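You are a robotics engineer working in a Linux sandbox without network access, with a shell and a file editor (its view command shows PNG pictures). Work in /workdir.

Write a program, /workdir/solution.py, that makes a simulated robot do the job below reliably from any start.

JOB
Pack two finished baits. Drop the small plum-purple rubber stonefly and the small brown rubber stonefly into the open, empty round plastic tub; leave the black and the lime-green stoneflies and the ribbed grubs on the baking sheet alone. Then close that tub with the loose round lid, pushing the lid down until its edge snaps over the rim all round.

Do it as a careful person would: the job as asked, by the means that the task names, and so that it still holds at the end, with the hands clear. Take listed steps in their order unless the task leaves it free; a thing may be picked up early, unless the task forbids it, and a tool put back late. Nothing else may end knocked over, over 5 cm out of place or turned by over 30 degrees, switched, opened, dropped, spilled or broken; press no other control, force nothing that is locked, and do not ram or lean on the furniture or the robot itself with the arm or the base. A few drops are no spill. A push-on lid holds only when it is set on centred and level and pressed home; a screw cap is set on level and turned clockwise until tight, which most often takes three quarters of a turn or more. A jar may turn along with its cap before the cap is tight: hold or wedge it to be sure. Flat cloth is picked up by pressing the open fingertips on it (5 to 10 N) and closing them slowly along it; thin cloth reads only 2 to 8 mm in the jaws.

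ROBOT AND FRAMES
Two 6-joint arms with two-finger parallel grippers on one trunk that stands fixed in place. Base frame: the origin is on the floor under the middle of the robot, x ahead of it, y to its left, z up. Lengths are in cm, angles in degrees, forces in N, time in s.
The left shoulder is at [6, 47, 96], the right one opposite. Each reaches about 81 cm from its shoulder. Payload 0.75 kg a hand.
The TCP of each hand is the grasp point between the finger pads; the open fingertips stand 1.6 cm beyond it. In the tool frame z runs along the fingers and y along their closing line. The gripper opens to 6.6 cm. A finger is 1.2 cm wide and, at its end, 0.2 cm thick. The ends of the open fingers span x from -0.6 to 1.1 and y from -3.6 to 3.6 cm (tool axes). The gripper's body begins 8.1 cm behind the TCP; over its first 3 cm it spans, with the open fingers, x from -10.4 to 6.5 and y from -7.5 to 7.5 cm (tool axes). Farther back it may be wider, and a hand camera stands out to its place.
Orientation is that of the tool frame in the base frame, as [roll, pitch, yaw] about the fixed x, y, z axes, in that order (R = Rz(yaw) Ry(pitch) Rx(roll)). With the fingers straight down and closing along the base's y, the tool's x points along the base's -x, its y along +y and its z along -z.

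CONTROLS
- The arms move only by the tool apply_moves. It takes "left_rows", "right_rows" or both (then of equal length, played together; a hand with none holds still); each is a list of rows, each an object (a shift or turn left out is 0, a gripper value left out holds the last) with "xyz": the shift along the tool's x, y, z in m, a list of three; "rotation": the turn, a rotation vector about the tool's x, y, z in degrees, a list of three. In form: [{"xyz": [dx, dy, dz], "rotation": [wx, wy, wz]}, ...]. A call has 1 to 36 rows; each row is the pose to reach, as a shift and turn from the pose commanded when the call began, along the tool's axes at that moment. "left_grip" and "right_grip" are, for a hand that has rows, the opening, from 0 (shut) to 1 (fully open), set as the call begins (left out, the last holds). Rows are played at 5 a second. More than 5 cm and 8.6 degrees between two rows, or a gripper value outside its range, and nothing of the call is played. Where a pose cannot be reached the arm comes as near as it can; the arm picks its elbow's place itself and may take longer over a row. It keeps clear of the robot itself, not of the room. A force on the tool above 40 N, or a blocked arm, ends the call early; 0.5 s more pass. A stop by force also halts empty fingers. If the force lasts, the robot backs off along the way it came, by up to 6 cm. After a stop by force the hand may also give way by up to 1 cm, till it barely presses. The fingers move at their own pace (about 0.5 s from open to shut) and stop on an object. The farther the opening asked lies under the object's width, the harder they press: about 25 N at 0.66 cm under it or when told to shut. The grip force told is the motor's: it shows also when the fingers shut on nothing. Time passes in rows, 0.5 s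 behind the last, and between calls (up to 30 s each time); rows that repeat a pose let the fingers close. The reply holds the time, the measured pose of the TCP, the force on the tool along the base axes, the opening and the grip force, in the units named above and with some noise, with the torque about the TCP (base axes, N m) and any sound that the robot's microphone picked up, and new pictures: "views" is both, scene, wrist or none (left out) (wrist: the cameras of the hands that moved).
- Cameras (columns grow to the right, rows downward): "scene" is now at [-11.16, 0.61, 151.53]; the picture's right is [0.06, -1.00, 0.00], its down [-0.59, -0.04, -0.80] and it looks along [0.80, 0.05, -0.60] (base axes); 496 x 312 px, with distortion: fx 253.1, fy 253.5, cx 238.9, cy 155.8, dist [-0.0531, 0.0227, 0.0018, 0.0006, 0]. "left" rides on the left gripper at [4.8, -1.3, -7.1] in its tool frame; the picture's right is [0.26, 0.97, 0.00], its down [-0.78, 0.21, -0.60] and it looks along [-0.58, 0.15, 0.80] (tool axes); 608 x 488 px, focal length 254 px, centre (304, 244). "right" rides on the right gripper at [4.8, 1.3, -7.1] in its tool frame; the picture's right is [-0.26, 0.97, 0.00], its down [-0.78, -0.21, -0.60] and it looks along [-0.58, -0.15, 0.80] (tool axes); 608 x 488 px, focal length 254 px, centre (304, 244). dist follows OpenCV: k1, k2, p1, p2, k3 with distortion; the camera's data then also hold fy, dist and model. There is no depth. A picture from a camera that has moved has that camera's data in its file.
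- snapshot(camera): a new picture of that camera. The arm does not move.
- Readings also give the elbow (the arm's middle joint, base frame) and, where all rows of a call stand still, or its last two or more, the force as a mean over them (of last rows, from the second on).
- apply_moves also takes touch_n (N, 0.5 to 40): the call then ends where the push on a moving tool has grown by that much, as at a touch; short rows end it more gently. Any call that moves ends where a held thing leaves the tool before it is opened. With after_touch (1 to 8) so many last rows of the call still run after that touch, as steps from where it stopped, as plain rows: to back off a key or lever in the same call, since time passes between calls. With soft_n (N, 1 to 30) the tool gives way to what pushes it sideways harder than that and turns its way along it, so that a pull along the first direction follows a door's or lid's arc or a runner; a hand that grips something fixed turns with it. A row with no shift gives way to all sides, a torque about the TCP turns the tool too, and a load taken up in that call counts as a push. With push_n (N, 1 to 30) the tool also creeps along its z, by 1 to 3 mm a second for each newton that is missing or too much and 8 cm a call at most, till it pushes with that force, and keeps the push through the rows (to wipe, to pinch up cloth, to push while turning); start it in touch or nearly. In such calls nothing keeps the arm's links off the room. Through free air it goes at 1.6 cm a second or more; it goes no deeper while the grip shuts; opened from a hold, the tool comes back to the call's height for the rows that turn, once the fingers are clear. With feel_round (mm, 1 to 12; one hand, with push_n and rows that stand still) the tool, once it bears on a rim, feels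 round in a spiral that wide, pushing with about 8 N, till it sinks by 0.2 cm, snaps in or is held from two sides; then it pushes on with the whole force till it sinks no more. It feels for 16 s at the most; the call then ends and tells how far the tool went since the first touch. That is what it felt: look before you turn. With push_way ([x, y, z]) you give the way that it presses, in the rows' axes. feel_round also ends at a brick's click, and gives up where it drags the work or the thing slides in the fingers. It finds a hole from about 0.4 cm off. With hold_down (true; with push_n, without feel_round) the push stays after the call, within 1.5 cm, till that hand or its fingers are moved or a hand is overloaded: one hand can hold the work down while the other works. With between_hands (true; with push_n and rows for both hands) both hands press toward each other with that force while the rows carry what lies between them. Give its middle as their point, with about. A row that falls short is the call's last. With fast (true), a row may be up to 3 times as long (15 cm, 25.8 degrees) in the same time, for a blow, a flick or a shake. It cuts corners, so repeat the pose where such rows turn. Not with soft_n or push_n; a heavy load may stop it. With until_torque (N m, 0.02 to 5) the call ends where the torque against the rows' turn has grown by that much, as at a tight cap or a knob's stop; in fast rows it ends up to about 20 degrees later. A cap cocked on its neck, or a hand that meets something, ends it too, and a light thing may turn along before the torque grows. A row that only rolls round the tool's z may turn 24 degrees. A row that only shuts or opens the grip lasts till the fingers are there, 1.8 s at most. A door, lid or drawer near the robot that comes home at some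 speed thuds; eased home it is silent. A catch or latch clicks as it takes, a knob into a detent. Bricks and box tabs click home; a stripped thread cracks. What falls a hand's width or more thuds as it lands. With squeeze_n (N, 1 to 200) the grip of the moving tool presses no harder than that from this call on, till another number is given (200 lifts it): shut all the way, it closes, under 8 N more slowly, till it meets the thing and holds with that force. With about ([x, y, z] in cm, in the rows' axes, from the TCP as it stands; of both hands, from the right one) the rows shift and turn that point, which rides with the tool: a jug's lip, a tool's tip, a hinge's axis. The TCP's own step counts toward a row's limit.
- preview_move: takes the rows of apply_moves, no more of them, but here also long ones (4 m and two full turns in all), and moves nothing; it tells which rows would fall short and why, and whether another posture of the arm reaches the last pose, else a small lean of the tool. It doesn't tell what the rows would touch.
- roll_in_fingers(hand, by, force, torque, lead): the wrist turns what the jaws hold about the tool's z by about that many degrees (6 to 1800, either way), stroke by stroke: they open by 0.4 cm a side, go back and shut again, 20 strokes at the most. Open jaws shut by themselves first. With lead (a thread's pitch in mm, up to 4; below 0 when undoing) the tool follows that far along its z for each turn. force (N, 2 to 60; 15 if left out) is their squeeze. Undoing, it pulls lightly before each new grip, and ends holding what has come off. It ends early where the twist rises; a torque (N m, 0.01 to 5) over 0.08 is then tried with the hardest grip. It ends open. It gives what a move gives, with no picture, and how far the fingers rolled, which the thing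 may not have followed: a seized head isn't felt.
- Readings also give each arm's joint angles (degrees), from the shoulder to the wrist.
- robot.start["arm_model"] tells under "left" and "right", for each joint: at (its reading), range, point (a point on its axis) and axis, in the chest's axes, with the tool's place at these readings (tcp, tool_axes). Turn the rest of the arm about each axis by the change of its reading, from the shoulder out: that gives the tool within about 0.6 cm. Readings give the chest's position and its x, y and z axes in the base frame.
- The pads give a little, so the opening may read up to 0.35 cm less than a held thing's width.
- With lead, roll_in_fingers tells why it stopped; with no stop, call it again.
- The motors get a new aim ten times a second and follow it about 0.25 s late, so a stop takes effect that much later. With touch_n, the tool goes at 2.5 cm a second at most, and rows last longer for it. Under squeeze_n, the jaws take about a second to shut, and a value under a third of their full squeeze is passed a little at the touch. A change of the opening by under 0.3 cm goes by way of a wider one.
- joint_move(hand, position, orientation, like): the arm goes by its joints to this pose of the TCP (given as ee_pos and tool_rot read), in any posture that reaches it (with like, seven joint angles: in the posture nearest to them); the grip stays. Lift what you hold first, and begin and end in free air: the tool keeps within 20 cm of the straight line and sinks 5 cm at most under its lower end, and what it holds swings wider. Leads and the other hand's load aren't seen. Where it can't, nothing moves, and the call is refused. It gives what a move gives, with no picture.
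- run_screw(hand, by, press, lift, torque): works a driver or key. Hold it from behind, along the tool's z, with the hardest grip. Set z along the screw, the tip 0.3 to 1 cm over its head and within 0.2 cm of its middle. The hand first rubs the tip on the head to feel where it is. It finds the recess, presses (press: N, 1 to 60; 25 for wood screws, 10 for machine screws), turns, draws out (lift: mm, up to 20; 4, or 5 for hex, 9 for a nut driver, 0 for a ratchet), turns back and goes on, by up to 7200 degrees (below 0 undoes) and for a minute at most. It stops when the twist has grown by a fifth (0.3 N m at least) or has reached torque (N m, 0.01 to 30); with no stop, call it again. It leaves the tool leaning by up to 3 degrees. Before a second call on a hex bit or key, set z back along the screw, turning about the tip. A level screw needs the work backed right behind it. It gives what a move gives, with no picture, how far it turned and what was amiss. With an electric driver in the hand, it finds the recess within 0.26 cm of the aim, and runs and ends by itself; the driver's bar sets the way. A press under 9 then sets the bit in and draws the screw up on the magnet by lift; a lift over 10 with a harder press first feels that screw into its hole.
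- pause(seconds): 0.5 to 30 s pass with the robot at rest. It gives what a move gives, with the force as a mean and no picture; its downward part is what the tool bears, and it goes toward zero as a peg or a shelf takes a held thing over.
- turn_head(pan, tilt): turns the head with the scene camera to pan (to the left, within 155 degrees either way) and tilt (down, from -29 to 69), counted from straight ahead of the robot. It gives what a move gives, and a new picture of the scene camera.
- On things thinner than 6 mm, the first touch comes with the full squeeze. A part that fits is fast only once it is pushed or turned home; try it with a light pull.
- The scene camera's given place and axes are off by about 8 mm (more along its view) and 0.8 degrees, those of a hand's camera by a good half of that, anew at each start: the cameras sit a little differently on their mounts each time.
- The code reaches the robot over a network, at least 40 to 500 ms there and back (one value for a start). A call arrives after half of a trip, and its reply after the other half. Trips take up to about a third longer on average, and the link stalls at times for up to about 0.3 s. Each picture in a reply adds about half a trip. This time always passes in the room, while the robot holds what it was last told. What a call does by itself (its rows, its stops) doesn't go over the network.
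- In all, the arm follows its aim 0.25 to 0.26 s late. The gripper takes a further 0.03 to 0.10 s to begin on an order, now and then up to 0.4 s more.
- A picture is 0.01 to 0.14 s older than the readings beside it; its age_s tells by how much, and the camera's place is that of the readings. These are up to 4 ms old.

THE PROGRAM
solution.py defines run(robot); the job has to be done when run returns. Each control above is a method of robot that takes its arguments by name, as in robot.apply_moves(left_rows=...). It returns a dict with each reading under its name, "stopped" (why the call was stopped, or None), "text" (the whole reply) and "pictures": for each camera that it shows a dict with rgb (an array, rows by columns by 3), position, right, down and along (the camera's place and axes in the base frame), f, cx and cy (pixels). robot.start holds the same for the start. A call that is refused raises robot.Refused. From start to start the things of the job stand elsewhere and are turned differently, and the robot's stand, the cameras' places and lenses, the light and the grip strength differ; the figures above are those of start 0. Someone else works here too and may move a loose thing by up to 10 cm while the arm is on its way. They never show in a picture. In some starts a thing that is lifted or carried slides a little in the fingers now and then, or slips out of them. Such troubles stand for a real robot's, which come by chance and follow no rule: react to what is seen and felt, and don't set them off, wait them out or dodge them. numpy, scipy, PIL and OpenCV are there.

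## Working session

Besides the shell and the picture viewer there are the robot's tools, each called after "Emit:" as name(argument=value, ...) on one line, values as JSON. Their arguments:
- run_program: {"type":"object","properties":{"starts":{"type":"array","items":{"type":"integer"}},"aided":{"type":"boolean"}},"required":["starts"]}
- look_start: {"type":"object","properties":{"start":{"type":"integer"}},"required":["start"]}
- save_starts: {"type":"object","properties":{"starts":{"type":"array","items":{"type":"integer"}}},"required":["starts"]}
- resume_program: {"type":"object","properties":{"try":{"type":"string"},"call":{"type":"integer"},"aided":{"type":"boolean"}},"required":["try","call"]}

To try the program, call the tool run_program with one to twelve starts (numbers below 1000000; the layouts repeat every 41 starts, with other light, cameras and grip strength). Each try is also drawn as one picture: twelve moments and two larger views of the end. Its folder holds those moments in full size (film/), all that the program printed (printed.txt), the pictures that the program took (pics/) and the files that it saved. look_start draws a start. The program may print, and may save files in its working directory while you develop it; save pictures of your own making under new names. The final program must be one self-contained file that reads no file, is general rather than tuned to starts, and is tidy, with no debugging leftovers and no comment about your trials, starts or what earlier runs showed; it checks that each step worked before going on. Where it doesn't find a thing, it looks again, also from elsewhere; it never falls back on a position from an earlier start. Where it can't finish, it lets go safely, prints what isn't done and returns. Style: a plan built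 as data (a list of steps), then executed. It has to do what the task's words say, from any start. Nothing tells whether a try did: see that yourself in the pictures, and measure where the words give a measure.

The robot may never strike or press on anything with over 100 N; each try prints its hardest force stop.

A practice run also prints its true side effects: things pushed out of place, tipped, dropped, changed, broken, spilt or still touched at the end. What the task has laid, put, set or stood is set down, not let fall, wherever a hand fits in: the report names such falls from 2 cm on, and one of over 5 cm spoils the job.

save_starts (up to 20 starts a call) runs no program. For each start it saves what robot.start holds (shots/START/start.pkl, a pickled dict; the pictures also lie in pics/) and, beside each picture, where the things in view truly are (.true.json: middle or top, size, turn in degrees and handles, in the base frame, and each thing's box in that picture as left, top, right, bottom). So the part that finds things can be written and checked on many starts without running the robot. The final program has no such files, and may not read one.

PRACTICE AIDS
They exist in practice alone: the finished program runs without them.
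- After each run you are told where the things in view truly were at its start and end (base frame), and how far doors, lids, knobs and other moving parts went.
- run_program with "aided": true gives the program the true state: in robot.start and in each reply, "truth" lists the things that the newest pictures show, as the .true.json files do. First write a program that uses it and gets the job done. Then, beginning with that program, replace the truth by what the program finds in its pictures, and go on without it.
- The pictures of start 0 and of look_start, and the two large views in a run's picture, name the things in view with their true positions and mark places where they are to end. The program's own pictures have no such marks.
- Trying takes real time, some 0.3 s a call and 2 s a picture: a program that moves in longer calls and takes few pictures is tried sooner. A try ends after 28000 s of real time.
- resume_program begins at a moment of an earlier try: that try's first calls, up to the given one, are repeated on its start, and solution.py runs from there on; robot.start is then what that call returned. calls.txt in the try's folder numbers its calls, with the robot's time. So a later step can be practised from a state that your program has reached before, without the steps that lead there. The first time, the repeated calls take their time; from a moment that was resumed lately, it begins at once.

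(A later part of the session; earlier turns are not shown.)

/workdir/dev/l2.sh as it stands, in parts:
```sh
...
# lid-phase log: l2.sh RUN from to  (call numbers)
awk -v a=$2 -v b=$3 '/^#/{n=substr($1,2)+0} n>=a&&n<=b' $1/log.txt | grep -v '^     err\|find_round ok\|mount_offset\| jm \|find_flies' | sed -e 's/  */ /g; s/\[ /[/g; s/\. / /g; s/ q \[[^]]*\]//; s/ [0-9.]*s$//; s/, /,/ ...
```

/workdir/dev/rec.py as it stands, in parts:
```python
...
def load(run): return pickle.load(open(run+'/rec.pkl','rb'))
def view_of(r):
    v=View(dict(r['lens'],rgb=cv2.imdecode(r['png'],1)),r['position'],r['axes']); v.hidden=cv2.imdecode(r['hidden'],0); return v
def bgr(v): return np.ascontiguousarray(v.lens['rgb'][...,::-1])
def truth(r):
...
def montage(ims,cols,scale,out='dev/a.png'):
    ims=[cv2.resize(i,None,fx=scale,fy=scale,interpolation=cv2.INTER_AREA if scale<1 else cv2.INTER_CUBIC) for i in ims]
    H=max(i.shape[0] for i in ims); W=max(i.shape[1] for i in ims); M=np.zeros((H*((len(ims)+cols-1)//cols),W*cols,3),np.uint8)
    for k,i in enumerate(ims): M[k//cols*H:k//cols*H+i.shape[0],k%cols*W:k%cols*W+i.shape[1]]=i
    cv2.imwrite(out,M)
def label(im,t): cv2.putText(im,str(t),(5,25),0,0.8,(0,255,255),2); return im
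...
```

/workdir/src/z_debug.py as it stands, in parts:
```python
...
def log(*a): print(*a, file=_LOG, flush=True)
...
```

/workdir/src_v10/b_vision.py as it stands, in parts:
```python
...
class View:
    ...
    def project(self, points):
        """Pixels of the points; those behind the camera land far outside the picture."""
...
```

Emit:
run_program(starts=[16,17,18,19,20,21,22,23,24,25], aided=true)

```text
start 16: the program ran to its end; ended at 234 s after 107 calls; force stops 0; side effects: none; picture: runs/055_start16/film.png
truly, at the start (base frame, cm): plum stonefly middle [39.1, 27.5, 94.3], turned -160.0 degrees; bait tub middle [40.1, 16.6, 97.0], turned -40.0 degrees; brown stonefly middle [54.8, 41.2, 94.3], turned -179.0 degrees; tool drawer middle [48.6, -27.4, 83.5], slid to 0.0 (shut 0.0, open 30.0); jug cap middle [66.9, 22.0, 101.2], turned -90.0 degrees; hook drawer middle [48.6, 15.4, 83.5], slid to 0.0 (shut 0.0, open 30.0)
truly, at the end (base frame, cm): bait tub middle [40.1, 16.6, 97.0], turned -40.0 degrees; brown stonefly middle [54.8, 41.2, 94.3], turned -179.0 degrees; tool drawer middle [48.6, -27.4, 83.5], slid to 0.0 (shut 0.0, open 30.0)
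truly, parts that move: tool drawer slides from 0 (shut) to 300 (open) mm: 0 at the start, 0 to 0 on the way, 0 at the end; hook drawer slides from 0 (shut) to 300 (open) mm: 0 at the start, 0 to 0 on the way, 0 at the end
pick up the brown stonefly: the brown stonefly is no longer where it was
pick up the brown stonefly: the brown stonefly is no longer where it was
pick up the brown stonefly: the brown stonefly is not to be seen
pick up the brown stonefly: the brown stonefly is no longer where it was
pick up the brown stonefly: the brown stonefly is no longer where it was
not done: pick up the brown stonefly, drop the brown stonefly, slide the lid near the edge, slide the lid over the edge, pinch the lid, hook the lid on the tub, let the lid down, look at the lid, level the lid, press the lid home, leave the tub in its place

start 17: the program ran to its end; ended at 448 s after 154 calls; force stops 0; side effects: none; picture: runs/055_start17/film.png
truly, at the start (base frame, cm): plum stonefly middle [47.4, 19.6, 94.3], turned 132.0 degrees; bait tub middle [42.8, 7.9, 97.0], turned -92.0 degrees; brown stonefly middle [26.5, 19.9, 94.3], turned -98.0 degrees; tool drawer middle [43.6, -37.4, 83.5], slid to 0.0 (shut 0.0, open 30.0); jug cap middle [61.9, 12.0, 101.2], turned -90.0 degrees; tub lid middle [62.9, 9.7, 99.9], turned -90.0 degrees; tub lid middle [42.0, -10.0, 94.6], turned -90.0 degrees; hook drawer middle [43.6, 5.4, 83.5], slid to 0.0 (shut 0.0, open 30.0); plastisol puck middle [62.9, 9.7, 96.7], turned -90.0 degrees; bait tub middle [62.9, 9.7, 97.4], turned -90.0 degrees
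truly, at the end (base frame, cm): bait tub middle [42.8, 7.9, 97.0], turned -93.0 degrees; brown stonefly middle [26.5, 19.9, 94.3], turned -98.0 degrees; tool drawer middle [43.6, -37.4, 83.5], slid to 0.0 (shut 0.0, open 30.0)
truly, parts that move: tool drawer slides from 0 (shut) to 300 (open) mm: 0 at the start, 0 to 0 on the way, 0 at the end; hook drawer slides from 0 (shut) to 300 (open) mm: 0 at the start, 0 to 0 on the way, 0 at the end
pick up the brown stonefly: the brown stonefly is not to be seen
pick up the brown stonefly: the brown stonefly is not to be seen
pick up the brown stonefly: the brown stonefly is not to be seen
pick up the brown stonefly: the brown stonefly is not to be seen
pick up the brown stonefly: the brown stonefly is not to be seen
not done: pick up the brown stonefly, drop the brown stonefly, slide the lid near the edge, slide the lid over the edge, pinch the lid, hook the lid on the tub, let the lid down, look at the lid, level the lid, press the lid home, leave the tub in its place

start 18: the program ran to its end; ended at 289 s after 142 calls; force stops 0; side effects: none; picture: runs/055_start18/film.png
truly, at the start (base frame, cm): plum stonefly middle [40.5, 6.9, 94.3], turned 12.0 degrees; bait tub middle [38.0, -2.4, 97.0], turned 41.0 degrees; tub lid middle [47.0, -20.0, 94.6], turned -90.0 degrees; hook drawer middle [48.6, -4.6, 83.5], slid to 0.0 (shut 0.0, open 30.0)
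truly, at the end (base frame, cm): plum stonefly middle [36.8, -3.9, 94.7], turned 123.0 degrees; bait tub middle [37.6, -2.5, 97.0], turned 42.0 degrees; brown stonefly middle [38.9, -3.9, 94.7], turned -58.0 degrees; tool drawer middle [48.6, -47.4, 83.5], slid to 0.0 (shut 0.0, open 30.0)
truly, parts that move: hook drawer slides from 0 (shut) to 300 (open) mm: 0 at the start, 0 to 0 on the way, 0 at the end; tool drawer slides from 0 (shut) to 300 (open) mm: 0 at the start, 0 to 0 on the way, 0 at the end
done

start 19: the program ran to its end; ended at 266 s after 145 calls; force stops 0; side effects: none; picture: runs/055_start19/film.png
truly, at the start (base frame, cm): plum stonefly middle [34.1, 22.5, 94.3], turned -41.0 degrees; bait tub middle [41.4, 11.6, 97.0], turned 83.0 degrees; brown stonefly middle [44.3, 31.7, 94.3], turned -67.0 degrees; jug cap middle [61.9, 17.0, 101.2], turned -90.0 degrees; tool drawer middle [43.6, -32.4, 83.5], slid to 0.0 (shut 0.0, open 30.0); tub lid middle [62.9, 14.7, 99.9], turned -90.0 degrees; plastisol puck middle [62.9, 14.7, 96.7], turned -90.0 degrees; bait tub middle [62.9, 14.7, 97.4], turned -90.0 degrees; hook drawer middle [43.6, 10.4, 83.5], slid to 0.0 (shut 0.0, open 30.0); tub lid middle [42.0, -5.0, 94.6], turned -90.0 degrees; chartreuse bottle cap middle [56.0, -82.0, 108.0], turned -90.0 degrees
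truly, at the end (base frame, cm): bait tub middle [39.9, 11.4, 97.0], turned 81.0 degrees; tool drawer middle [43.6, -32.4, 83.5], slid to 0.0 (shut 0.0, open 30.0); tub lid middle [39.9, 11.4, 99.6], turned -73.0 degrees; chartreuse bottle cap middle [56.0, -82.0, 108.0], turned -90.0 degrees
truly, parts that move: tool drawer slides from 0 (shut) to 300 (open) mm: 0 at the start, 0 to 0 on the way, 0 at the end; hook drawer slides from 0 (shut) to 300 (open) mm: 0 at the start, 0 to 0 on the way, 0 at the end
done

start 20: the program ran to its end; ended at 279 s after 145 calls; force stops 0; side effects: none; picture: runs/055_start20/film.png
truly, at the start (base frame, cm): plum stonefly middle [41.6, 20.9, 94.3], turned 64.0 degrees; bait tub middle [30.8, 10.0, 97.0], turned 91.0 degrees; brown stonefly middle [41.6, 28.6, 94.3], turned 90.0 degrees; tool drawer middle [43.6, -32.4, 83.5], slid to 0.0 (shut 0.0, open 30.0); jug cap middle [61.9, 17.0, 101.2], turned -90.0 degrees; tub lid middle [62.9, 14.7, 99.9], turned -90.0 degrees; hook drawer middle [43.6, 10.4, 83.5], slid to 0.0 (shut 0.0, open 30.0); plastisol puck middle [62.9, 14.7, 96.7], turned -90.0 degrees; bait tub middle [62.9, 14.7, 97.4], turned -90.0 degrees; tub lid middle [42.0, -5.0, 94.6], turned -90.0 degrees
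truly, at the end (base frame, cm): bait tub middle [29.6, 10.4, 97.0], turned 94.0 degrees; tool drawer middle [43.6, -32.4, 83.5], slid to 0.0 (shut 0.0, open 30.0); tub lid middle [29.6, 10.4, 99.6], turned -79.0 degrees; chartreuse bottle cap middle [56.0, -82.0, 108.0], turned -90.0 degrees
truly, parts that move: tool drawer slides from 0 (shut) to 300 (open) mm: 0 at the start, 0 to 0 on the way, 0 at the end; hook drawer slides from 0 (shut) to 300 (open) mm: 0 at the start, 0 to 0 on the way, 0 at the end
pick up the plum stonefly: the plum stonefly is no longer where it was
done

start 21: the program ran to its end; ended at 353 s after 168 calls; force stops 0; side effects: none; picture: runs/055_start21/film.png
truly, at the start (base frame, cm): bait tub middle [36.3, -4.5, 97.0], turned -179.0 degrees; brown stonefly middle [32.0, 8.8, 94.3], turned 146.0 degrees; tub lid middle [42.0, -25.0, 94.6], turned -90.0 degrees; hook drawer middle [43.6, -9.6, 83.5], slid to 0.0 (shut 0.0, open 30.0); jug cap middle [61.9, -3.0, 101.2], turned -90.0 degrees; tub lid middle [62.9, -5.3, 99.9], turned -90.0 degrees; plastisol puck middle [62.9, -5.3, 96.7], turned -90.0 degrees; bait tub middle [62.9, -5.3, 97.4], turned -90.0 degrees; amber grub middle [65.3, -23.8, 94.9]
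truly, at the end (base frame, cm): plum stonefly middle [38.1, -5.5, 94.7], turned -131.0 degrees; bait tub middle [36.2, -5.6, 97.0], turned -178.0 degrees; brown stonefly middle [36.5, -8.1, 94.7], turned 120.0 degrees; tool drawer middle [43.6, -52.4, 83.5], slid to 0.0 (shut 0.0, open 30.0)
truly, parts that move: hook drawer slides from 0 (shut) to 300 (open) mm: 0 at the start, 0 to 0 on the way, 0 at the end; tool drawer slides from 0 (shut) to 300 (open) mm: 0 at the start, 0 to 0 on the way, 0 at the end
pick up the plum stonefly: the plum stonefly is no longer where it was
pick up the brown stonefly: the brown stonefly is no longer where it was
done

start 22: the program ran to its end; ended at 584 s after 226 calls; force stops 3, the hardest at 54 N; side effects: tub/cap on the floor; picture: runs/055_start22/film.png
truly, at the start (base frame, cm): plum stonefly middle [49.3, 17.0, 94.3], turned -63.0 degrees; bait tub middle [32.9, 13.9, 97.0], turned -152.0 degrees; brown stonefly middle [35.6, 38.8, 94.3], turned -107.0 degrees; jug cap middle [61.9, 22.0, 101.2], turned -90.0 degrees; tub lid middle [62.9, 19.7, 99.9], turned -90.0 degrees; tool drawer middle [43.6, -27.4, 83.5], slid to 0.0 (shut 0.0, open 30.0); tub lid middle [42.0, 0.0, 94.6], turned -90.0 degrees; hook drawer middle [43.6, 15.4, 83.5], slid to 0.0 (shut 0.0, open 30.0); plastisol puck middle [62.9, 19.7, 96.7], turned -90.0 degrees; bait tub middle [62.9, 19.7, 97.4], turned -90.0 degrees; spare measuring cup middle [42.0, -85.4, 99.8], turned 10.0 degrees
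truly, at the end (base frame, cm): plum stonefly middle [29.6, 13.1, 94.7], turned -45.0 degrees; bait tub middle [30.9, 13.0, 97.0], turned -142.0 degrees; brown stonefly middle [31.8, 11.5, 94.8], turned 115.0 degrees; chartreuse bottle cap middle [56.0, -77.0, 108.0], turned -90.0 degrees; tool drawer middle [43.6, -27.4, 83.5], slid to 0.0 (shut 0.0, open 30.0); jug cap middle [61.9, 22.0, 101.2], turned -90.0 degrees; chartreuse colorant bottle middle [56.0, -77.0, 100.3], turned -90.0 degrees; spare measuring cup middle [42.0, -85.4, 99.8], turned 10.0 degrees
truly, parts that move: tool drawer slides from 0 (shut) to 300 (open) mm: 0 at the start, 0 to 0 on the way, 0 at the end; hook drawer slides from 0 (shut) to 300 (open) mm: 0 at the start, 0 to 0 on the way, 0 at the end
pick up the brown stonefly: the left arm was stopped: stopped in row 1 (left hand): the force on the tool passed its limit at 40 N (the readings are from after the stop); the commanded pose is now the measured one
pick up the brown stonefly: the left arm was stopped: stopped in row 1 (left hand): the force on the tool passed its limit at 40 N (the readings are from after the stop); the commanded pose is now the measured one
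pinch the lid: the lid is not in the fingers
let go: the left arm was stopped: stopped in row 3 (left hand): the force on the tool passed its limit at 54 N (the readings are from after the stop); the commanded pose is now the measured one
pinch the lid: the lid does not lie well in the fingers
slide the lid near the edge: no posture to look there
slide the lid near the edge: no posture to look there
slide the lid near the edge: no posture to look there
slide the lid near the edge: no posture to look there
find the things: the tub, the lid or the bench's edge is not to be seen
find the things: the tub, the lid or the bench's edge is not to be seen
slide the lid near the edge: no posture to look there
not done: slide the lid near the edge, slide the lid over the edge, pinch the lid, hook the lid on the tub, let the lid down, look at the lid, level the lid, press the lid home, leave the tub in its place

start 23: the program ran to its end; ended at 340 s after 147 calls; force stops 0; side effects: none; picture: runs/055_start23/film.png
truly, at the start (base frame, cm): plum stonefly middle [33.6, 5.7, 94.3], turned 91.0 degrees; bait tub middle [40.6, -8.8, 97.0], turned 113.0 degrees; brown stonefly middle [37.4, 14.9, 94.3], turned 108.0 degrees; tub lid middle [42.0, -25.0, 94.6], turned -90.0 degrees; hook drawer middle [43.6, -9.6, 83.5], slid to 0.0 (shut 0.0, open 30.0); jug cap middle [61.9, -3.0, 101.2], turned -90.0 degrees; tub lid middle [62.9, -5.3, 99.9], turned -90.0 degrees; plastisol puck middle [62.9, -5.3, 96.7], turned -90.0 degrees; bait tub middle [62.9, -5.3, 97.4], turned -90.0 degrees
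truly, at the end (base frame, cm): plum stonefly middle [40.6, -9.9, 94.7], turned 121.0 degrees; bait tub middle [39.9, -8.5, 97.0], turned 112.0 degrees; brown stonefly middle [41.3, -8.7, 94.7], turned 138.0 degrees; tool drawer middle [43.6, -52.4, 83.5], slid to 0.0 (shut 0.0, open 30.0); tub lid middle [39.9, -8.5, 99.6], turned -81.0 degrees
truly, parts that move: hook drawer slides from 0 (shut) to 300 (open) mm: 0 at the start, 0 to 0 on the way, 0 at the end; tool drawer slides from 0 (shut) to 300 (open) mm: 0 at the start, 0 to 0 on the way, 0 at the end
pick up the plum stonefly: the plum stonefly is no longer where it was
done

start 24: the program ran to its end; ended at 324 s after 151 calls; force stops 0; side effects: none; picture: runs/055_start24/film.png
truly, at the start (base frame, cm): plum stonefly middle [36.9, -6.8, 94.3], turned 129.0 degrees; bait tub middle [45.2, -7.5, 97.0], turned 93.0 degrees; brown stonefly middle [44.4, 14.3, 94.3], turned -133.0 degrees; tub lid middle [42.0, -25.0, 94.6], turned -90.0 degrees; hook drawer middle [43.6, -9.6, 83.5], slid to 0.0 (shut 0.0, open 30.0); jug cap middle [61.9, -3.0, 101.2], turned -90.0 degrees; tub lid middle [62.9, -5.3, 99.9], turned -90.0 degrees; plastisol puck middle [62.9, -5.3, 96.7], turned -90.0 degrees; bait tub middle [62.9, -5.3, 97.4], turned -90.0 degrees; amber grub middle [65.3, -23.8, 94.9]
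truly, at the end (base frame, cm): plum stonefly middle [45.7, -8.2, 94.7], turned 130.0 degrees; bait tub middle [44.3, -7.0, 97.0], turned 93.0 degrees; tool drawer middle [43.6, -52.4, 83.5], slid to 0.0 (shut 0.0, open 30.0); olive grub middle [66.6, -32.1, 94.9], turned -88.0 degrees
truly, parts that move: hook drawer slides from 0 (shut) to 300 (open) mm: 0 at the start, 0 to 0 on the way, 0 at the end; tool drawer slides from 0 (shut) to 300 (open) mm: 0 at the start, 0 to 0 on the way, 0 at the end
pick up the brown stonefly: the brown stonefly is no longer where it was
drop the brown stonefly: the brown stonefly is not to be seen in the tub
done

start 25: the program ran to its end; ended at 277 s after 145 calls; force stops 0; side effects: none; picture: runs/055_start25/film.png
truly, at the start (base frame, cm): plum stonefly middle [36.2, 27.8, 94.3], turned -111.0 degrees; bait tub middle [35.7, 11.5, 97.0], turned -36.0 degrees; brown stonefly middle [29.6, 30.0, 94.3], turned -79.0 degrees; jug cap middle [61.9, 17.0, 101.2], turned -90.0 degrees; tool drawer middle [43.6, -32.4, 83.5], slid to 0.0 (shut 0.0, open 30.0); tub lid middle [62.9, 14.7, 99.9], turned -90.0 degrees; plastisol puck middle [62.9, 14.7, 96.7], turned -90.0 degrees; bait tub middle [62.9, 14.7, 97.4], turned -90.0 degrees; hook drawer middle [43.6, 10.4, 83.5], slid to 0.0 (shut 0.0, open 30.0); tub lid middle [42.0, -5.0, 94.6], turned -90.0 degrees; chartreuse bottle cap middle [56.0, -82.0, 108.0], turned -90.0 degrees
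truly, at the end (base frame, cm): bait tub middle [34.6, 12.0, 97.0], turned -35.0 degrees; tool drawer middle [43.6, -32.4, 83.5], slid to 0.0 (shut 0.0, open 30.0); tub lid middle [34.6, 12.0, 99.6], turned -81.0 degrees; chartreuse bottle cap middle [56.0, -82.0, 108.0], turned -90.0 degrees
truly, parts that move: tool drawer slides from 0 (shut) to 300 (open) mm: 0 at the start, 0 to 0 on the way, 0 at the end; hook drawer slides from 0 (shut) to 300 (open) mm: 0 at the start, 0 to 0 on the way, 0 at the end
pick up the plum stonefly: the plum stonefly is no longer where it was
drop the brown stonefly: the left arm was stopped: stopped in row 11 (left hand): the held thing left the tool; the commanded pose is now the measured one
done
```

```bash
cd /workdir && python3 dev/sum.py runs/055* | cut -c1-600
```

```text
055_start16 t234 <pick up the br: the brown stonefly is no longer where it was> <pick up the br: the brown stonefly is no longer where it was> <pick up the br: the brown stonefly is not to be seen> <pick up the br: the brown stonefly is no longer where it was> <pick up the br: the brown stonefly is no longer where it was> not done: pick up the brown stonefly, dr
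055_start17 t448 <pick up the br: the brown stonefly is not to be seen> <pick up the br: the brown stonefly is not to be seen> <pick up the br: the brown stonefly is not to be seen> <pick up the br: the brown stonefly is not to be seen> <pick up the br: the brown stonefly is not to be seen> not done: pick up the brown stonefly, dr
055_start18 t289 op0.76 0.1,0.0,2.7/0 m0.3 [-0.6 -0.2] stray [0.1 0.2] P SNAP done
055_start19 t266 op0.72 0.0,0.1,2.7/0 m1.2 [0.2 -1.1] stray [-1. 0.7] SNAP P done
055_start20 t279 <pick up the pl: the plum stonefly is no longer where it was> op0.73 0.0,0.0,2.7/0 m1.3 [-0.7 0.3] stray [-0.6 0.3] SNAP P done
055_start21 t353 <pick up the pl: the plum stonefly is no longer where it was> <pick up the br: the brown stonefly is no longer where it was> op0.74 0.0,0.0,2.7/0 m0.2 [-0.8 -0.2] stray [0. 0.2] SNAP P done
055_start22 t584 <pick up the br: the left arm was stopped: stopped in row 1 (left hand): the forc> <pick up the br: the left arm was stopped: stopped in row 1 (left hand): the forc> <pinch the lid: the lid is not in the fingers> <pinch the lid: the lid does not lie well in the fingers> heard: thud <slide the lid : no posture to look there> <slide the lid : no posture to look there> <slide the lid : no posture to look there> <slide the lid : no posture to look there> <find the thing: the tub, the lid or the bench's edge is not to be seen> <find the thing: the tub, the lid or the bench's edge i
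055_start23 t340 <pick up the pl: the plum stonefly is no longer where it was> op0.73 0.0,0.1,2.7/0 m0.6 [-0.9 -0.1] stray [-0.4 0.2] P SNAP done
055_start24 t324 <pick up the br: the brown stonefly is no longer where it was> <drop the brown: the brown stonefly is not to be seen in the tub> op0.76 0.1,0.0,2.7/0 m1.1 [-1.3 0. ] stray [-0.5 0.4] SNAP P done
055_start25 t277 <pick up the pl: the plum stonefly is no longer where it was> <drop the brown: the left arm was stopped: stopped in row 11 (left hand): the hel> op0.74 0.0,0.1,2.7/0 m1.1 [0.4 -1.6] stray [-0.8 1.1] SNAP P done
```

```bash
cd /workdir && cat > dev/lg.sh <<'P'
#!/bin/bash
# compact log view: lg.sh RUN fromCall toCall
awk -v a=$2 -v b=$3 '/^#/{n=substr($1,2)+0} n>=a&&n<=b' $1/log.txt | grep -v '^     err\|find_round ok\|mount_offset' | sed -e 's/  */ /g; s/\[ /[/g; s/\. / /g; s/ q \[[^]]*\]//; s/ [0-9.]*s$//; s/, /,/g; s/snapshot [a-z]* */S /; s/fit_round/fit/; s/find_flies/ff/; s/ t[0-9]* \([lr]\) / \1 /; s/_grip.: \(....\)[0-9]*/ \1/; s/; the commanded.*//; s/stopped in row/STOP/' | tr -d "{}'" | cut -c1-${W:-150}
P
grep -n "^==\|^!!" runs/055_start16/log.txt | head -12 | tr '\n' ' '; echo; grep -m1 -A1 "== pick up the brown" runs/055_start16/log.txt | cut -c1-20; dev/lg.sh runs/055_start16 36 52 | tail -22; echo; grep -m1 -A1 "== pick up the brown" runs/055_start17/log.txt | cut -c1-20;  grep -m1 -A14 "== pick up the brown" runs/055_start17/log.txt | grep "find_flies\|snapshot" | sed 's/  */ /g' | cut -c1-150; grep -m2 "find_front\|find_flies" runs/055_start17/log.txt| sed 's/  */ /g' | cut -c1-200
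```

```text
1:== find the things 15:== look into the tub 23:== pick up the plum stonefly 49:== drop the plum stonefly 72:== pick up the brown stonefly 98:!! TROUBLE the brown stonefly is no longer where it was 99:== find the things 109:== look into the tub 117:== pick up the plum stonefly 118:== drop the plum stonefly 119:== pick up the brown stonefly 145:!! TROUBLE the brown stonefly is no longer where it was 
== pick up the brown
#33 t64 l r7  tip [ 
#44 turn_head None tub[40.1,16.6,97.0] t0 br[54.8,41.2,94.3] y-179
 fit [41.74 15.65 94 ] axis [-0 -0.] sup 0.86
 fit [50.1 -0.67 94 ] axis [0.1 0 ] sup 0.95
 find_front_edge [33.11 -1.26 94 ] 2.0
 ff []
== look into the tub
#45 l r17 tip [41.7 15.45 107.84] op 6.59
#46 S pl[40.6,16.4,94.7] y141 tub[40.1,16.6,97.0] t0 lid[47.0,0.0,94.6] t0
 fit [40.7 16.16 93.84] axis [-2.6 0 ] sup 0.81
 ff_in_tub plum: [0.1 0.1 0.7]
== pick up the plum stonefly
== drop the plum stonefly
== pick up the brown stonefly
#47 l r7 tip [48.94 17.18 104.94] op 6.59
#48 S pl[40.6,16.4,94.7] y141 tub[40.1,16.6,97.0] t0 lid[47.0,0.0,94.6] t0
 ff []
#49 l r9 tip [45.26 30.2 105.04] op 6.59
#50 S pl[40.6,16.4,94.7] y141 tub[40.1,16.6,97.0] t0 br[54.8,41.2,94.3] y-179 lid[47.0,0.0,94.6] t0
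 ff []
#51 l r8 tip [34.12 30.08 104.75] op 6.59
#52 S pl[40.6,16.4,94.7] y141 tub[40.1,16.6,97.0] t0 lid[47.0,0.0,94.6] t0
 ff []

== pick up the brown
#34 t77 l r20  tip [
#36 snapshot right pl[44.5, 6.4, 94.7] y132 tub[42.8, 7.9, 97.0] t0 br[26.5, 19.9, 94.3] y-98
 find_flies [] 0.9s
#39 snapshot left pl[44.5, 6.4, 94.7] y132 tub[42.8, 7.9, 97.0] t0 br[26.5, 19.9, 94.3] y-98 lid[42.0, -10.0, 94.6] t0
 find_flies [] 0.8s
 find_front_edge [26.32 -8.3 94. ] 0.0 1.5s
 find_flies ['brown [47.7 21.8] y130 s0.55', 'brown [ 69.6 -15.2] y90 s0.63'] 1.1s
```

```bash
cd /workdir && dev/lg.sh runs/055_start16 33 43 | sed 's/pl\[[^]]*\] y[-0-9]* tub\[[^]]*\] t0//; s/lid\[.*//' | cut -c1-110; cat > dev/ns.py <<'P'
import sys,pickle
for r in pickle.load(open(sys.argv[1]+'/rec.pkl','rb')):
    if r['f']=='look' and int(sys.argv[2])<=r['n']<=int(sys.argv[3]): print(r['n'],end=' ')
P
python3 - <<'P'
import sys; sys.path.insert(0,'dev')
from rec import *
ims=[]
for run,lo,hi in (('runs/055_start16',36,43),('runs/055_start17',40,50)):
    rs=[r for r in load(run) if r['f']=='look' and lo<=r['n']<=hi and 'brown' in truth(r)]
    for r in rs[-3:]:
        v=view_of(r); im=bgr(v); p=v.project(np.array(truth(r)['brown']['centre'])); cv2.circle(im,tuple(p.astype(int)),45,(0,0,255),1); ims.append(label(im,run[-2:]+':%d'%r['n']))
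montage(ims,3,0.7)
P
```

```text
#33 l r7 tip [48.76 17.06 104.85] op 6.59
#34 S  
 ff []
#35 l r9 tip [45.26 30.35 105.09] op 6.59
#36 S  br[54.8,41.2,94.3] y-179 
 ff []
#37 l r8 tip [34.17 29.99 104.91] op 6.59
#38 S  
 ff []
#39 l r11 tip [44.59 44.29 104.95] op 6.59
#40 S tub[40.1,16.6,97.0] t0 br[54.8,41.2,94.3] y-179
 ff [brown [54.8 41.3] y0 s0.64]
#41 l r7 tip [53.84 41.32 104.82] op 6.59
#42 S tub[40.1,16.6,97.0] t0 br[54.8,41.2,94.3] y-179 
 ff []
!! TROUBLE the brown stonefly is no longer where it was
== find the things
#43 l r14 tip [29.96 46.89 116.09] op 6.59
```

View /workdir/dev/a.png

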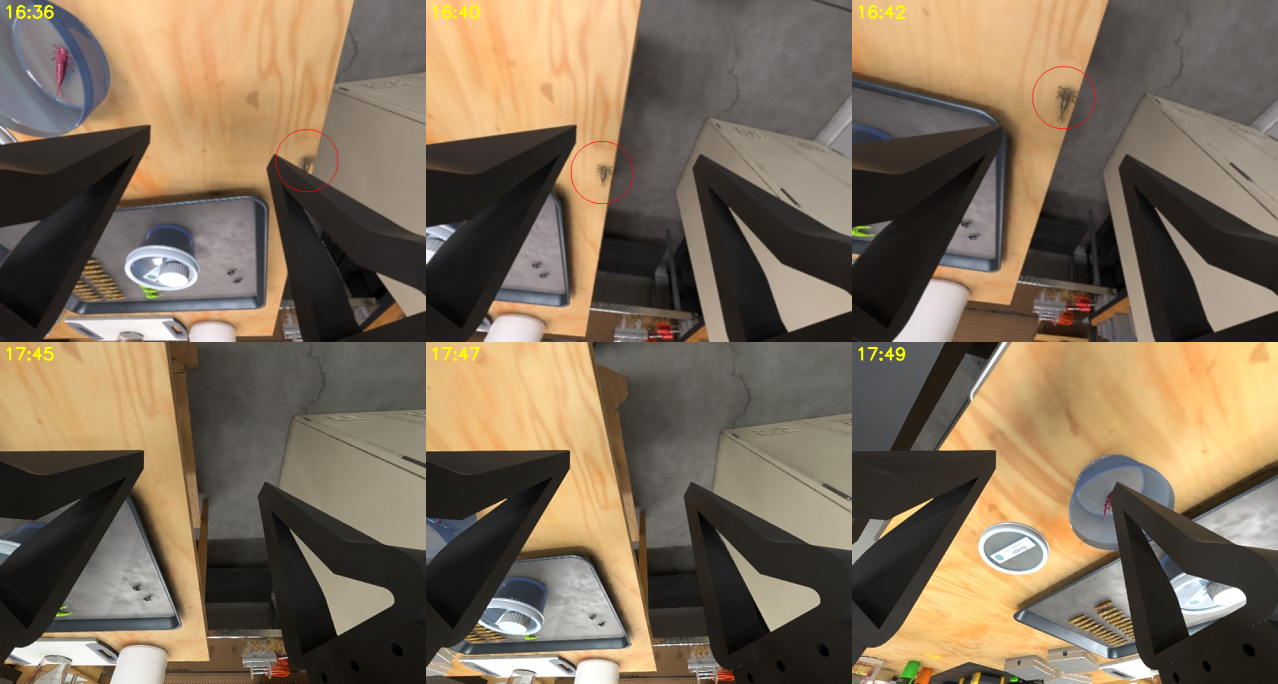

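```bash
cd /workdir && cat dev/t_fly.py | head -30; python3 - <<'P'
import sys,glob,json; sys.path.insert(0,'dev')
from rec import *
out=[]
for s in range(1,30):
    T={}
    for f in glob.glob(f'shots/{s}/pics/*.true.json'):
        d=json.load(open(f)); d=d if isinstance(d,list) else d.get('things',d)
        for t in d: T.setdefault(t['name'],t)
    dr=T.get('tool drawer') ; hk=T.get('hook drawer')
    x0=(dr or hk)['centre'][0]-18.5; y0=(dr['centre'][1]+69.9 if dr else hk['centre'][1]+27.1)
    out.append('%d:'%s+' '.join('%s(%.1f,%.1f)'%(k[0],T[k]['centre'][0]-x0,y0-T[k]['centre'][1]) for k in ('plum stonefly','brown stonefly','bait tub') if k in T and T[k]['centre'][2]<97.2).replace('b(','B(',1))
print('; '.join(out))
ims=[]
rs=[r for r in load('runs/055_start17') if r['f']=='look' and 'brown' in truth(r)]
for r in rs:
    v=view_of(r); p=v.project(np.array(truth(r)['brown']['centre'])).astype(int); d=np.linalg.norm(v.position-truth(r)['brown']['centre'])
    if d<26 and 60<p[0]<540 and 60<p[1]<420: ims.append(label(bgr(v)[p[1]-60:p[1]+60,p[0]-60:p[0]+60].copy(),r['n']))
montage(ims[:6],6,1.5)
P
```

```text
import sys; sys.path.insert(0,'dev')
from rec import *
import glob
# usage: t_fly.py tub|bench|scene RUN...
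mode=sys.argv[1]; ims=[]
for run in sys.argv[2:]:
    for r in load(run):
        if not r['f'].startswith('find_flies'): continue
        if r['f']!='find_flies': r['args']=[r['args'][0],6,True]
        in_tub=bool(r['kw'].get('in_tub') or (len(r['args'])>2 and r['args'][2])); scene='dist' in r['lens'] and r['lens']['dist'] is not None
        if mode!=('tub' if in_tub else 'scene' if scene else 'bench'): continue
        v=view_of(r); mid,half=r['args'][:2]; F=[Fly(k,p,0,1) for k,p in find_flies_in_tub(v,mid).items()] if in_tub else find_flies(v,mid,half); T=truth(r)
        print(run[5:],r['n'],' '.join('%s %.2f y%d e%s'%(f.kind[0],f.score,wrap(f.yaw-T.get(f.kind,{}).get('yaw',0),180),((f.place-T[f.kind]['centre'])[:2].round(1) if f.kind in T else '?')) for f in F if mode!='scene' or f.place[0]>28),'| T',' '.join(k[0] for k in('plum','brown') if k in T and np.linalg.norm((T[k]['centre']-mid)[:2])<half*(0.9 if in_tub else 1) and T[k]['centre'][2]<96))
        h=min(half,6); c=mid if in_tub or not F else F[0].place; h=h if in_tub else 3.5
        ax=span(h,h/110); P=(c+grid(ax,ax,[0.6 if in_tub else 0.4])).reshape(len(ax),-1,3); uv=v.project(P).astype(np.float32)
        top=cv2.remap(bgr(v),uv[...,0],uv[...,1],cv2.INTER_LINEAR)
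        for f in F:
            a,b=[((f.place+s*1.2*heading(f.yaw)-c)[1::-1]*110/h+110).astype(int) for s in(-1,1)]
            cv2.line(top,tuple(map(int,a)),tuple(map(int,b)),(0,255,0) if f.kind=='brown' else (255,255,0),1)
        cv2.putText(top,'%s %d'%(run[5:].replace('_start','/'),r['n']),(2,14),0,0.45,(0,255,255),1); ims.append(top)
strip(ims)
1:p(22.9,22.6) B(20.2,16.9) b(7.1,23.4); 2:p(22.4,5.5) B(12.4,2.6) b(13.6,24.6); 3:p(23.0,10.6) B(3.0,15.3) b(14.7,28.9); 4:B(5.8,9.1) b(8.7,23.4); 5:p(16.4,6.5) B(21.2,4.1) b(12.0,27.7); 6:p(19.3,13.4) B(8.9,8.9) b(18.6,28.7); 7:p(9.4,13.4) B(14.0,9.5) b(10.2,25.0); 8:p(17.7,6.8) B(4.8,15.5) b(15.8,26.0); 9:p(22.4,19.0) B(1.9,13.4) b(11.5,20.1); 10:p(11.1,8.4) B(7.1,2.8) b(17.7,22.9); 11:p(23.6,10.3) B(3.7,15.1) b(12.1,26.5); 12:p(17.0,18.3) B(16.3,7.4) b(14.9,27.2); 13:p(8.8,4.5) B(19.6,3.9) b(8.9,25.6); 14:p(14.4,6.2) B(6.1,11.4) b(9.2,26.4); 15:p(9.4,3.8) B(9.1,9.0) b(15.6,22.1); 16:p(9.0,15.0) B(24.7,1.3) b(10.0,25.9); 17:p(22.3,12.9) B(1.4,12.6) b(17.7,24.6); 18:p(10.4,15.6) B(7.9,24.9); 19:p(9.0,15.0) B(19.2,5.8) b(16.3,25.9); 20:p(16.5,16.6) B(16.5,8.9) b(5.7,27.5); 21:B(6.9,8.7) b(11.2,22.0); 22:p(24.2,25.5) B(10.5,3.7) b(7.8,28.6); 23:p(8.5,11.8) B(12.3,2.6) b(15.5,26.3); 24:p(11.8,24.3) B(19.3,3.2) b(20.1,25.0); 25:p(11.1,9.7) B(4.5,7.5) b(10.6,26.0); 26:p(21.1,14.2) B(16.1,7.1) b(10.2,24.2); 27:p(10.4,9.3) B(6.6,25.6); 28:p(23.6,2.2) B(22.1,25.5) b(10.8,23.4); 29:p(18.0,18.6) B(14.1,8.0) b(14.7,26.7)Traceback (most recent call last):
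  File "<stdin>", line 18, in <module>
  File "/workdir/dev/rec.py", line 20, in montage
    H=max(i.shape[0] for i in ims); W=max(i.shape[1] for i in ims); M=np.zeros((H*((len(ims)+cols-1)//cols),W*cols,3),np.uint8)
ValueError: max() iterable argument is empty
```

View /workdir/dev/a.png

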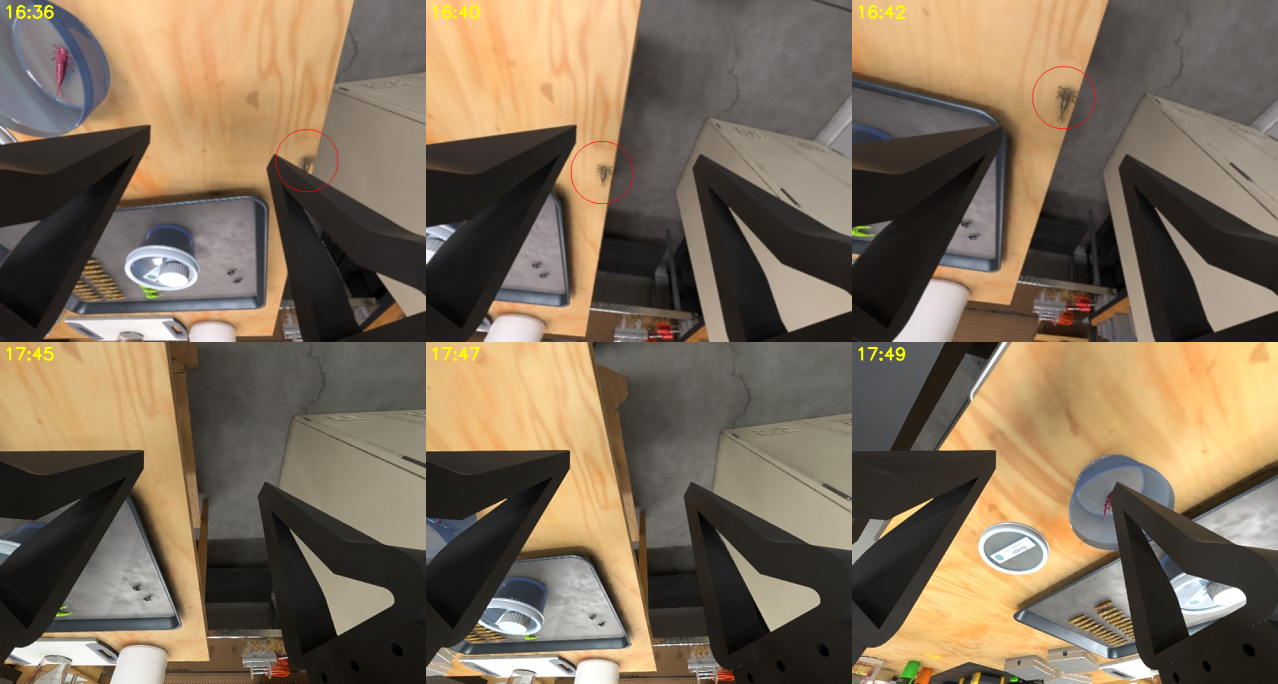

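```bash
cd /workdir && grep -n "^!!\|^== pinch\|^== slide the lid over" -A1 runs/055_start22/log.txt | grep -o "#[0-9]*\|== .*\|!! .\{30\}" | head -24 | tr '\n' ' '; echo; n=$(grep -m1 "stopped in row" runs/055_start22/log.txt | grep -o "^#[0-9]*" | tr -d '#'); awk -v a=$((n-5)) -v b=$((n+1)) '/^#/{n=substr($1,2)+0} n>=a&&n<=b' runs/055_start22/log.txt | sed 's/  */ /g; s/pl\[[^]]*\] y[-0-9]* tub\[[^]]*\] t0//' | cut -c1-150
```

```text
!! TROUBLE the left arm was stopp #44 !! TROUBLE the left arm was stopp #62 == slide the lid over the edge #106 == pinch the lid #122 !! TROUBLE the lid is not in the  #135 == slide the lid over the edge #155 == pinch the lid #173 !! TROUBLE the lid does not lie w #185 !! TROUBLE no posture to look the == find the things !! TROUBLE no posture to look the == find the things !! TROUBLE no posture to look the == find the things !! TROUBLE no posture to look the == find the things 
#38 t79 l r2 {'left_grip': 0.4545454545454546} tip [ 34.84 37.14 104.97] op 3.0 q [-18. -10. 100. 0. 90. -88.]
#39 t81 l r7 tip [35.04 36.99 97.14] op 3.0 q [-18. -8. 113. -0. 75. -88.]
 err [ 0.07 -0.12 0.14] [-0.1 0.1 -0. ]
#40 snapshot left  br[35.6, 38.8, 94.3] y-107 lid[42.0, 0.0, 94.6] t0
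 find_flies ['brown [35.4 37.6] y80 s0.82'] 0.1s
#41 t83 l r4 tip [35.29 37.67 95.04] op 3.0 q [-17. -7. 116. -0. 71. -87.]
 err [-0.07 0.06 -0.16] [-0.1 0. 0.1]
#42 t87 l r13 {'push_n': 6} tip [35.36 37.67 94.1 ] op 3.07 [3.9, -1.1, 22.3] q [-17. -6. 117. -0. 69. -87.]
#43 t90 l r2 {'left_grip': 0.0} tip [34.67 37.89 94.08] op 2.67 q [-17. -7. 118. 1. 70. -87.] stopped in row 1 (left hand): the force on the tool pass
!! TROUBLE the left arm was stopped: stopped in row 1 (left hand): the force on the tool passed its limit at 40 N (the readings are from after the sto
#44 t91 l r4 tip [34.78 37.89 97.19] op 1.55 q [-17. -8. 113. 0. 77. -87.]
```

```bash
cd /workdir && python3 - <<'P'
import glob,re,numpy as np
rows=[]
for run in sorted(glob.glob('runs/055*')):
    L=[l for l in open(run+'/log.txt') if l.startswith('#') and 'tip' in l]
    for a,b in zip(L,L[1:]):
        if "'push_n': 6" in a and "_grip': 0.0}" in b:
            f=lambda l,k:np.array([float(x) for x in re.findall(r'-?\d+\.?\d*',l[l.index(k):].split(']')[0])])
            ta,tb=f(a,'tip ['),f(b,'tip ['); F=eval(re.search(r'op [\d.]+ (\[.*?\])',a).group(1)); sh=np.array([6,47 if ' l ' in a else -47])
            rows.append((np.linalg.norm(ta[:2]-sh),run[-2:],F[2],np.linalg.norm((tb-ta)[:2]),tb[2]-ta[2],re.search(r'op ([\d.]+)',b).group(1)))
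for r in sorted(rows): print('%.0f s%s F%.0f shift %.2f dz %.2f op %s'%r,end=' | ')
P
echo; W=125 dev/lg.sh runs/055_start22 118 137 | sed 's/pl\[[^]]*\] y[-0-9]*//; s/br\[[^]]*\] y[-0-9]*//'
```

```text
30 s25 F24 shift 0.87 dz -0.01 op 0.67 | 31 s22 F23 shift 0.23 dz 0.04 op 1.5 | 31 s22 F21 shift 0.48 dz 0.00 op 0.72 | 31 s22 F22 shift 0.72 dz -0.02 op 2.67 | 35 s25 F17 shift 0.41 dz 0.00 op 0.62 | 38 s19 F19 shift 0.72 dz -0.04 op 0.68 | 39 s16 F22 shift 0.41 dz 0.00 op 0.64 | 40 s20 F18 shift 0.22 dz -0.02 op 0.66 | 42 s19 F20 shift 0.73 dz -0.03 op 0.73 | 43 s24 F20 shift 0.70 dz -0.02 op 0.66 | 44 s23 F17 shift 0.71 dz -0.05 op 0.6 | 45 s20 F14 shift 0.24 dz -0.03 op 0.7 | 49 s17 F21 shift 0.24 dz 0.04 op 0.65 | 52 s21 F18 shift 0.63 dz -0.01 op 0.68 | 53 s18 F11 shift 0.09 dz -0.04 op 0.64 | 53 s22 F14 shift 0.05 dz -0.07 op 0.64 | 57 s23 F19 shift 0.59 dz -0.01 op 0.68 | 57 s18 F10 shift 0.04 dz -0.02 op 0.7 | 57 s21 F14 shift 0.05 dz -0.15 op 0.61 | 61 s24 F17 shift 0.36 dz -0.04 op 0.65 | 
#118 r jm tip [29.78 -3.65 97.2 ] op 2.6
#119 r r15 tip [29.16 -4.36 105.64] op 2.6
#120 r r2 right 1.0 tip [29.11 -4.33 105.71] op 6.59
#121 S  tub[32.1,13.0,97.0] t0  lid[28.8,-3.9,94.6] t0
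 fit [28.12 -3.84 93.91] axis [2.1 -0.9] sup 0.90
== pinch the lid
#122 r r21 tip [29.95 -46.86 115.83] op 6.59
#123 l r1 tip [30.13 47.13 115.9 ] op 2.66
#124 l jm tip [21.46 -0.02 111.94] op 2.66
#125 l r7 tip [21.31 0.08 102.8 ] op 2.66
#126 l r2 left 1.0 tip [21.29 0.07 102.72] op 6.53
#127 S  tub[32.1,13.0,97.0] t0  lid[28.8,-3.9,94.6] t0
 fit [30.63 -1.13 92.29] axis [2.1 -2.5] sup 0.59
#128 l r7 tip [24.63 2.19 94.72] op 6.53
#129 S  tub[32.1,13.0,97.0] t0  lid[28.8,-3.9,94.6] t0
 fit [31.24 -1.31 92.77] axis [1.3 -2.2] sup 0.98
#130 l r11 tip [28.11 0.33 94.34] op 6.53
#131 S  tub[32.1,13.0,97.0] t0  lid[28.8,-3.9,94.6] t0
 fit [31.13 -1.55 92.99] axis [1.5 -1.9] sup 0.94
#132 l r4 tip [27.91 0.31 94.52] op 6.59
#133 S  tub[32.1,13.0,97.0] t0  lid[28.8,-3.9,94.6] t0
 fit [31.14 -1.55 92.99] axis [1.5 -1.9] sup 0.99
#134 l r2 left 0.0 tip [27.78 0.4 92.82] op 3.04
!! TROUBLE the lid is not in the fingers
#135 l r4 tip [27.19 0.17 93.14] op 2.99 STOP 3 (left hand): the force on the tool passed its limit at 54 N (the readings are
== find the things
#136 l r8 tip [27.86 0.16 110.04] op 2.99
#137 l jm tip [30.43 46.88 115 ] op 2.99
```

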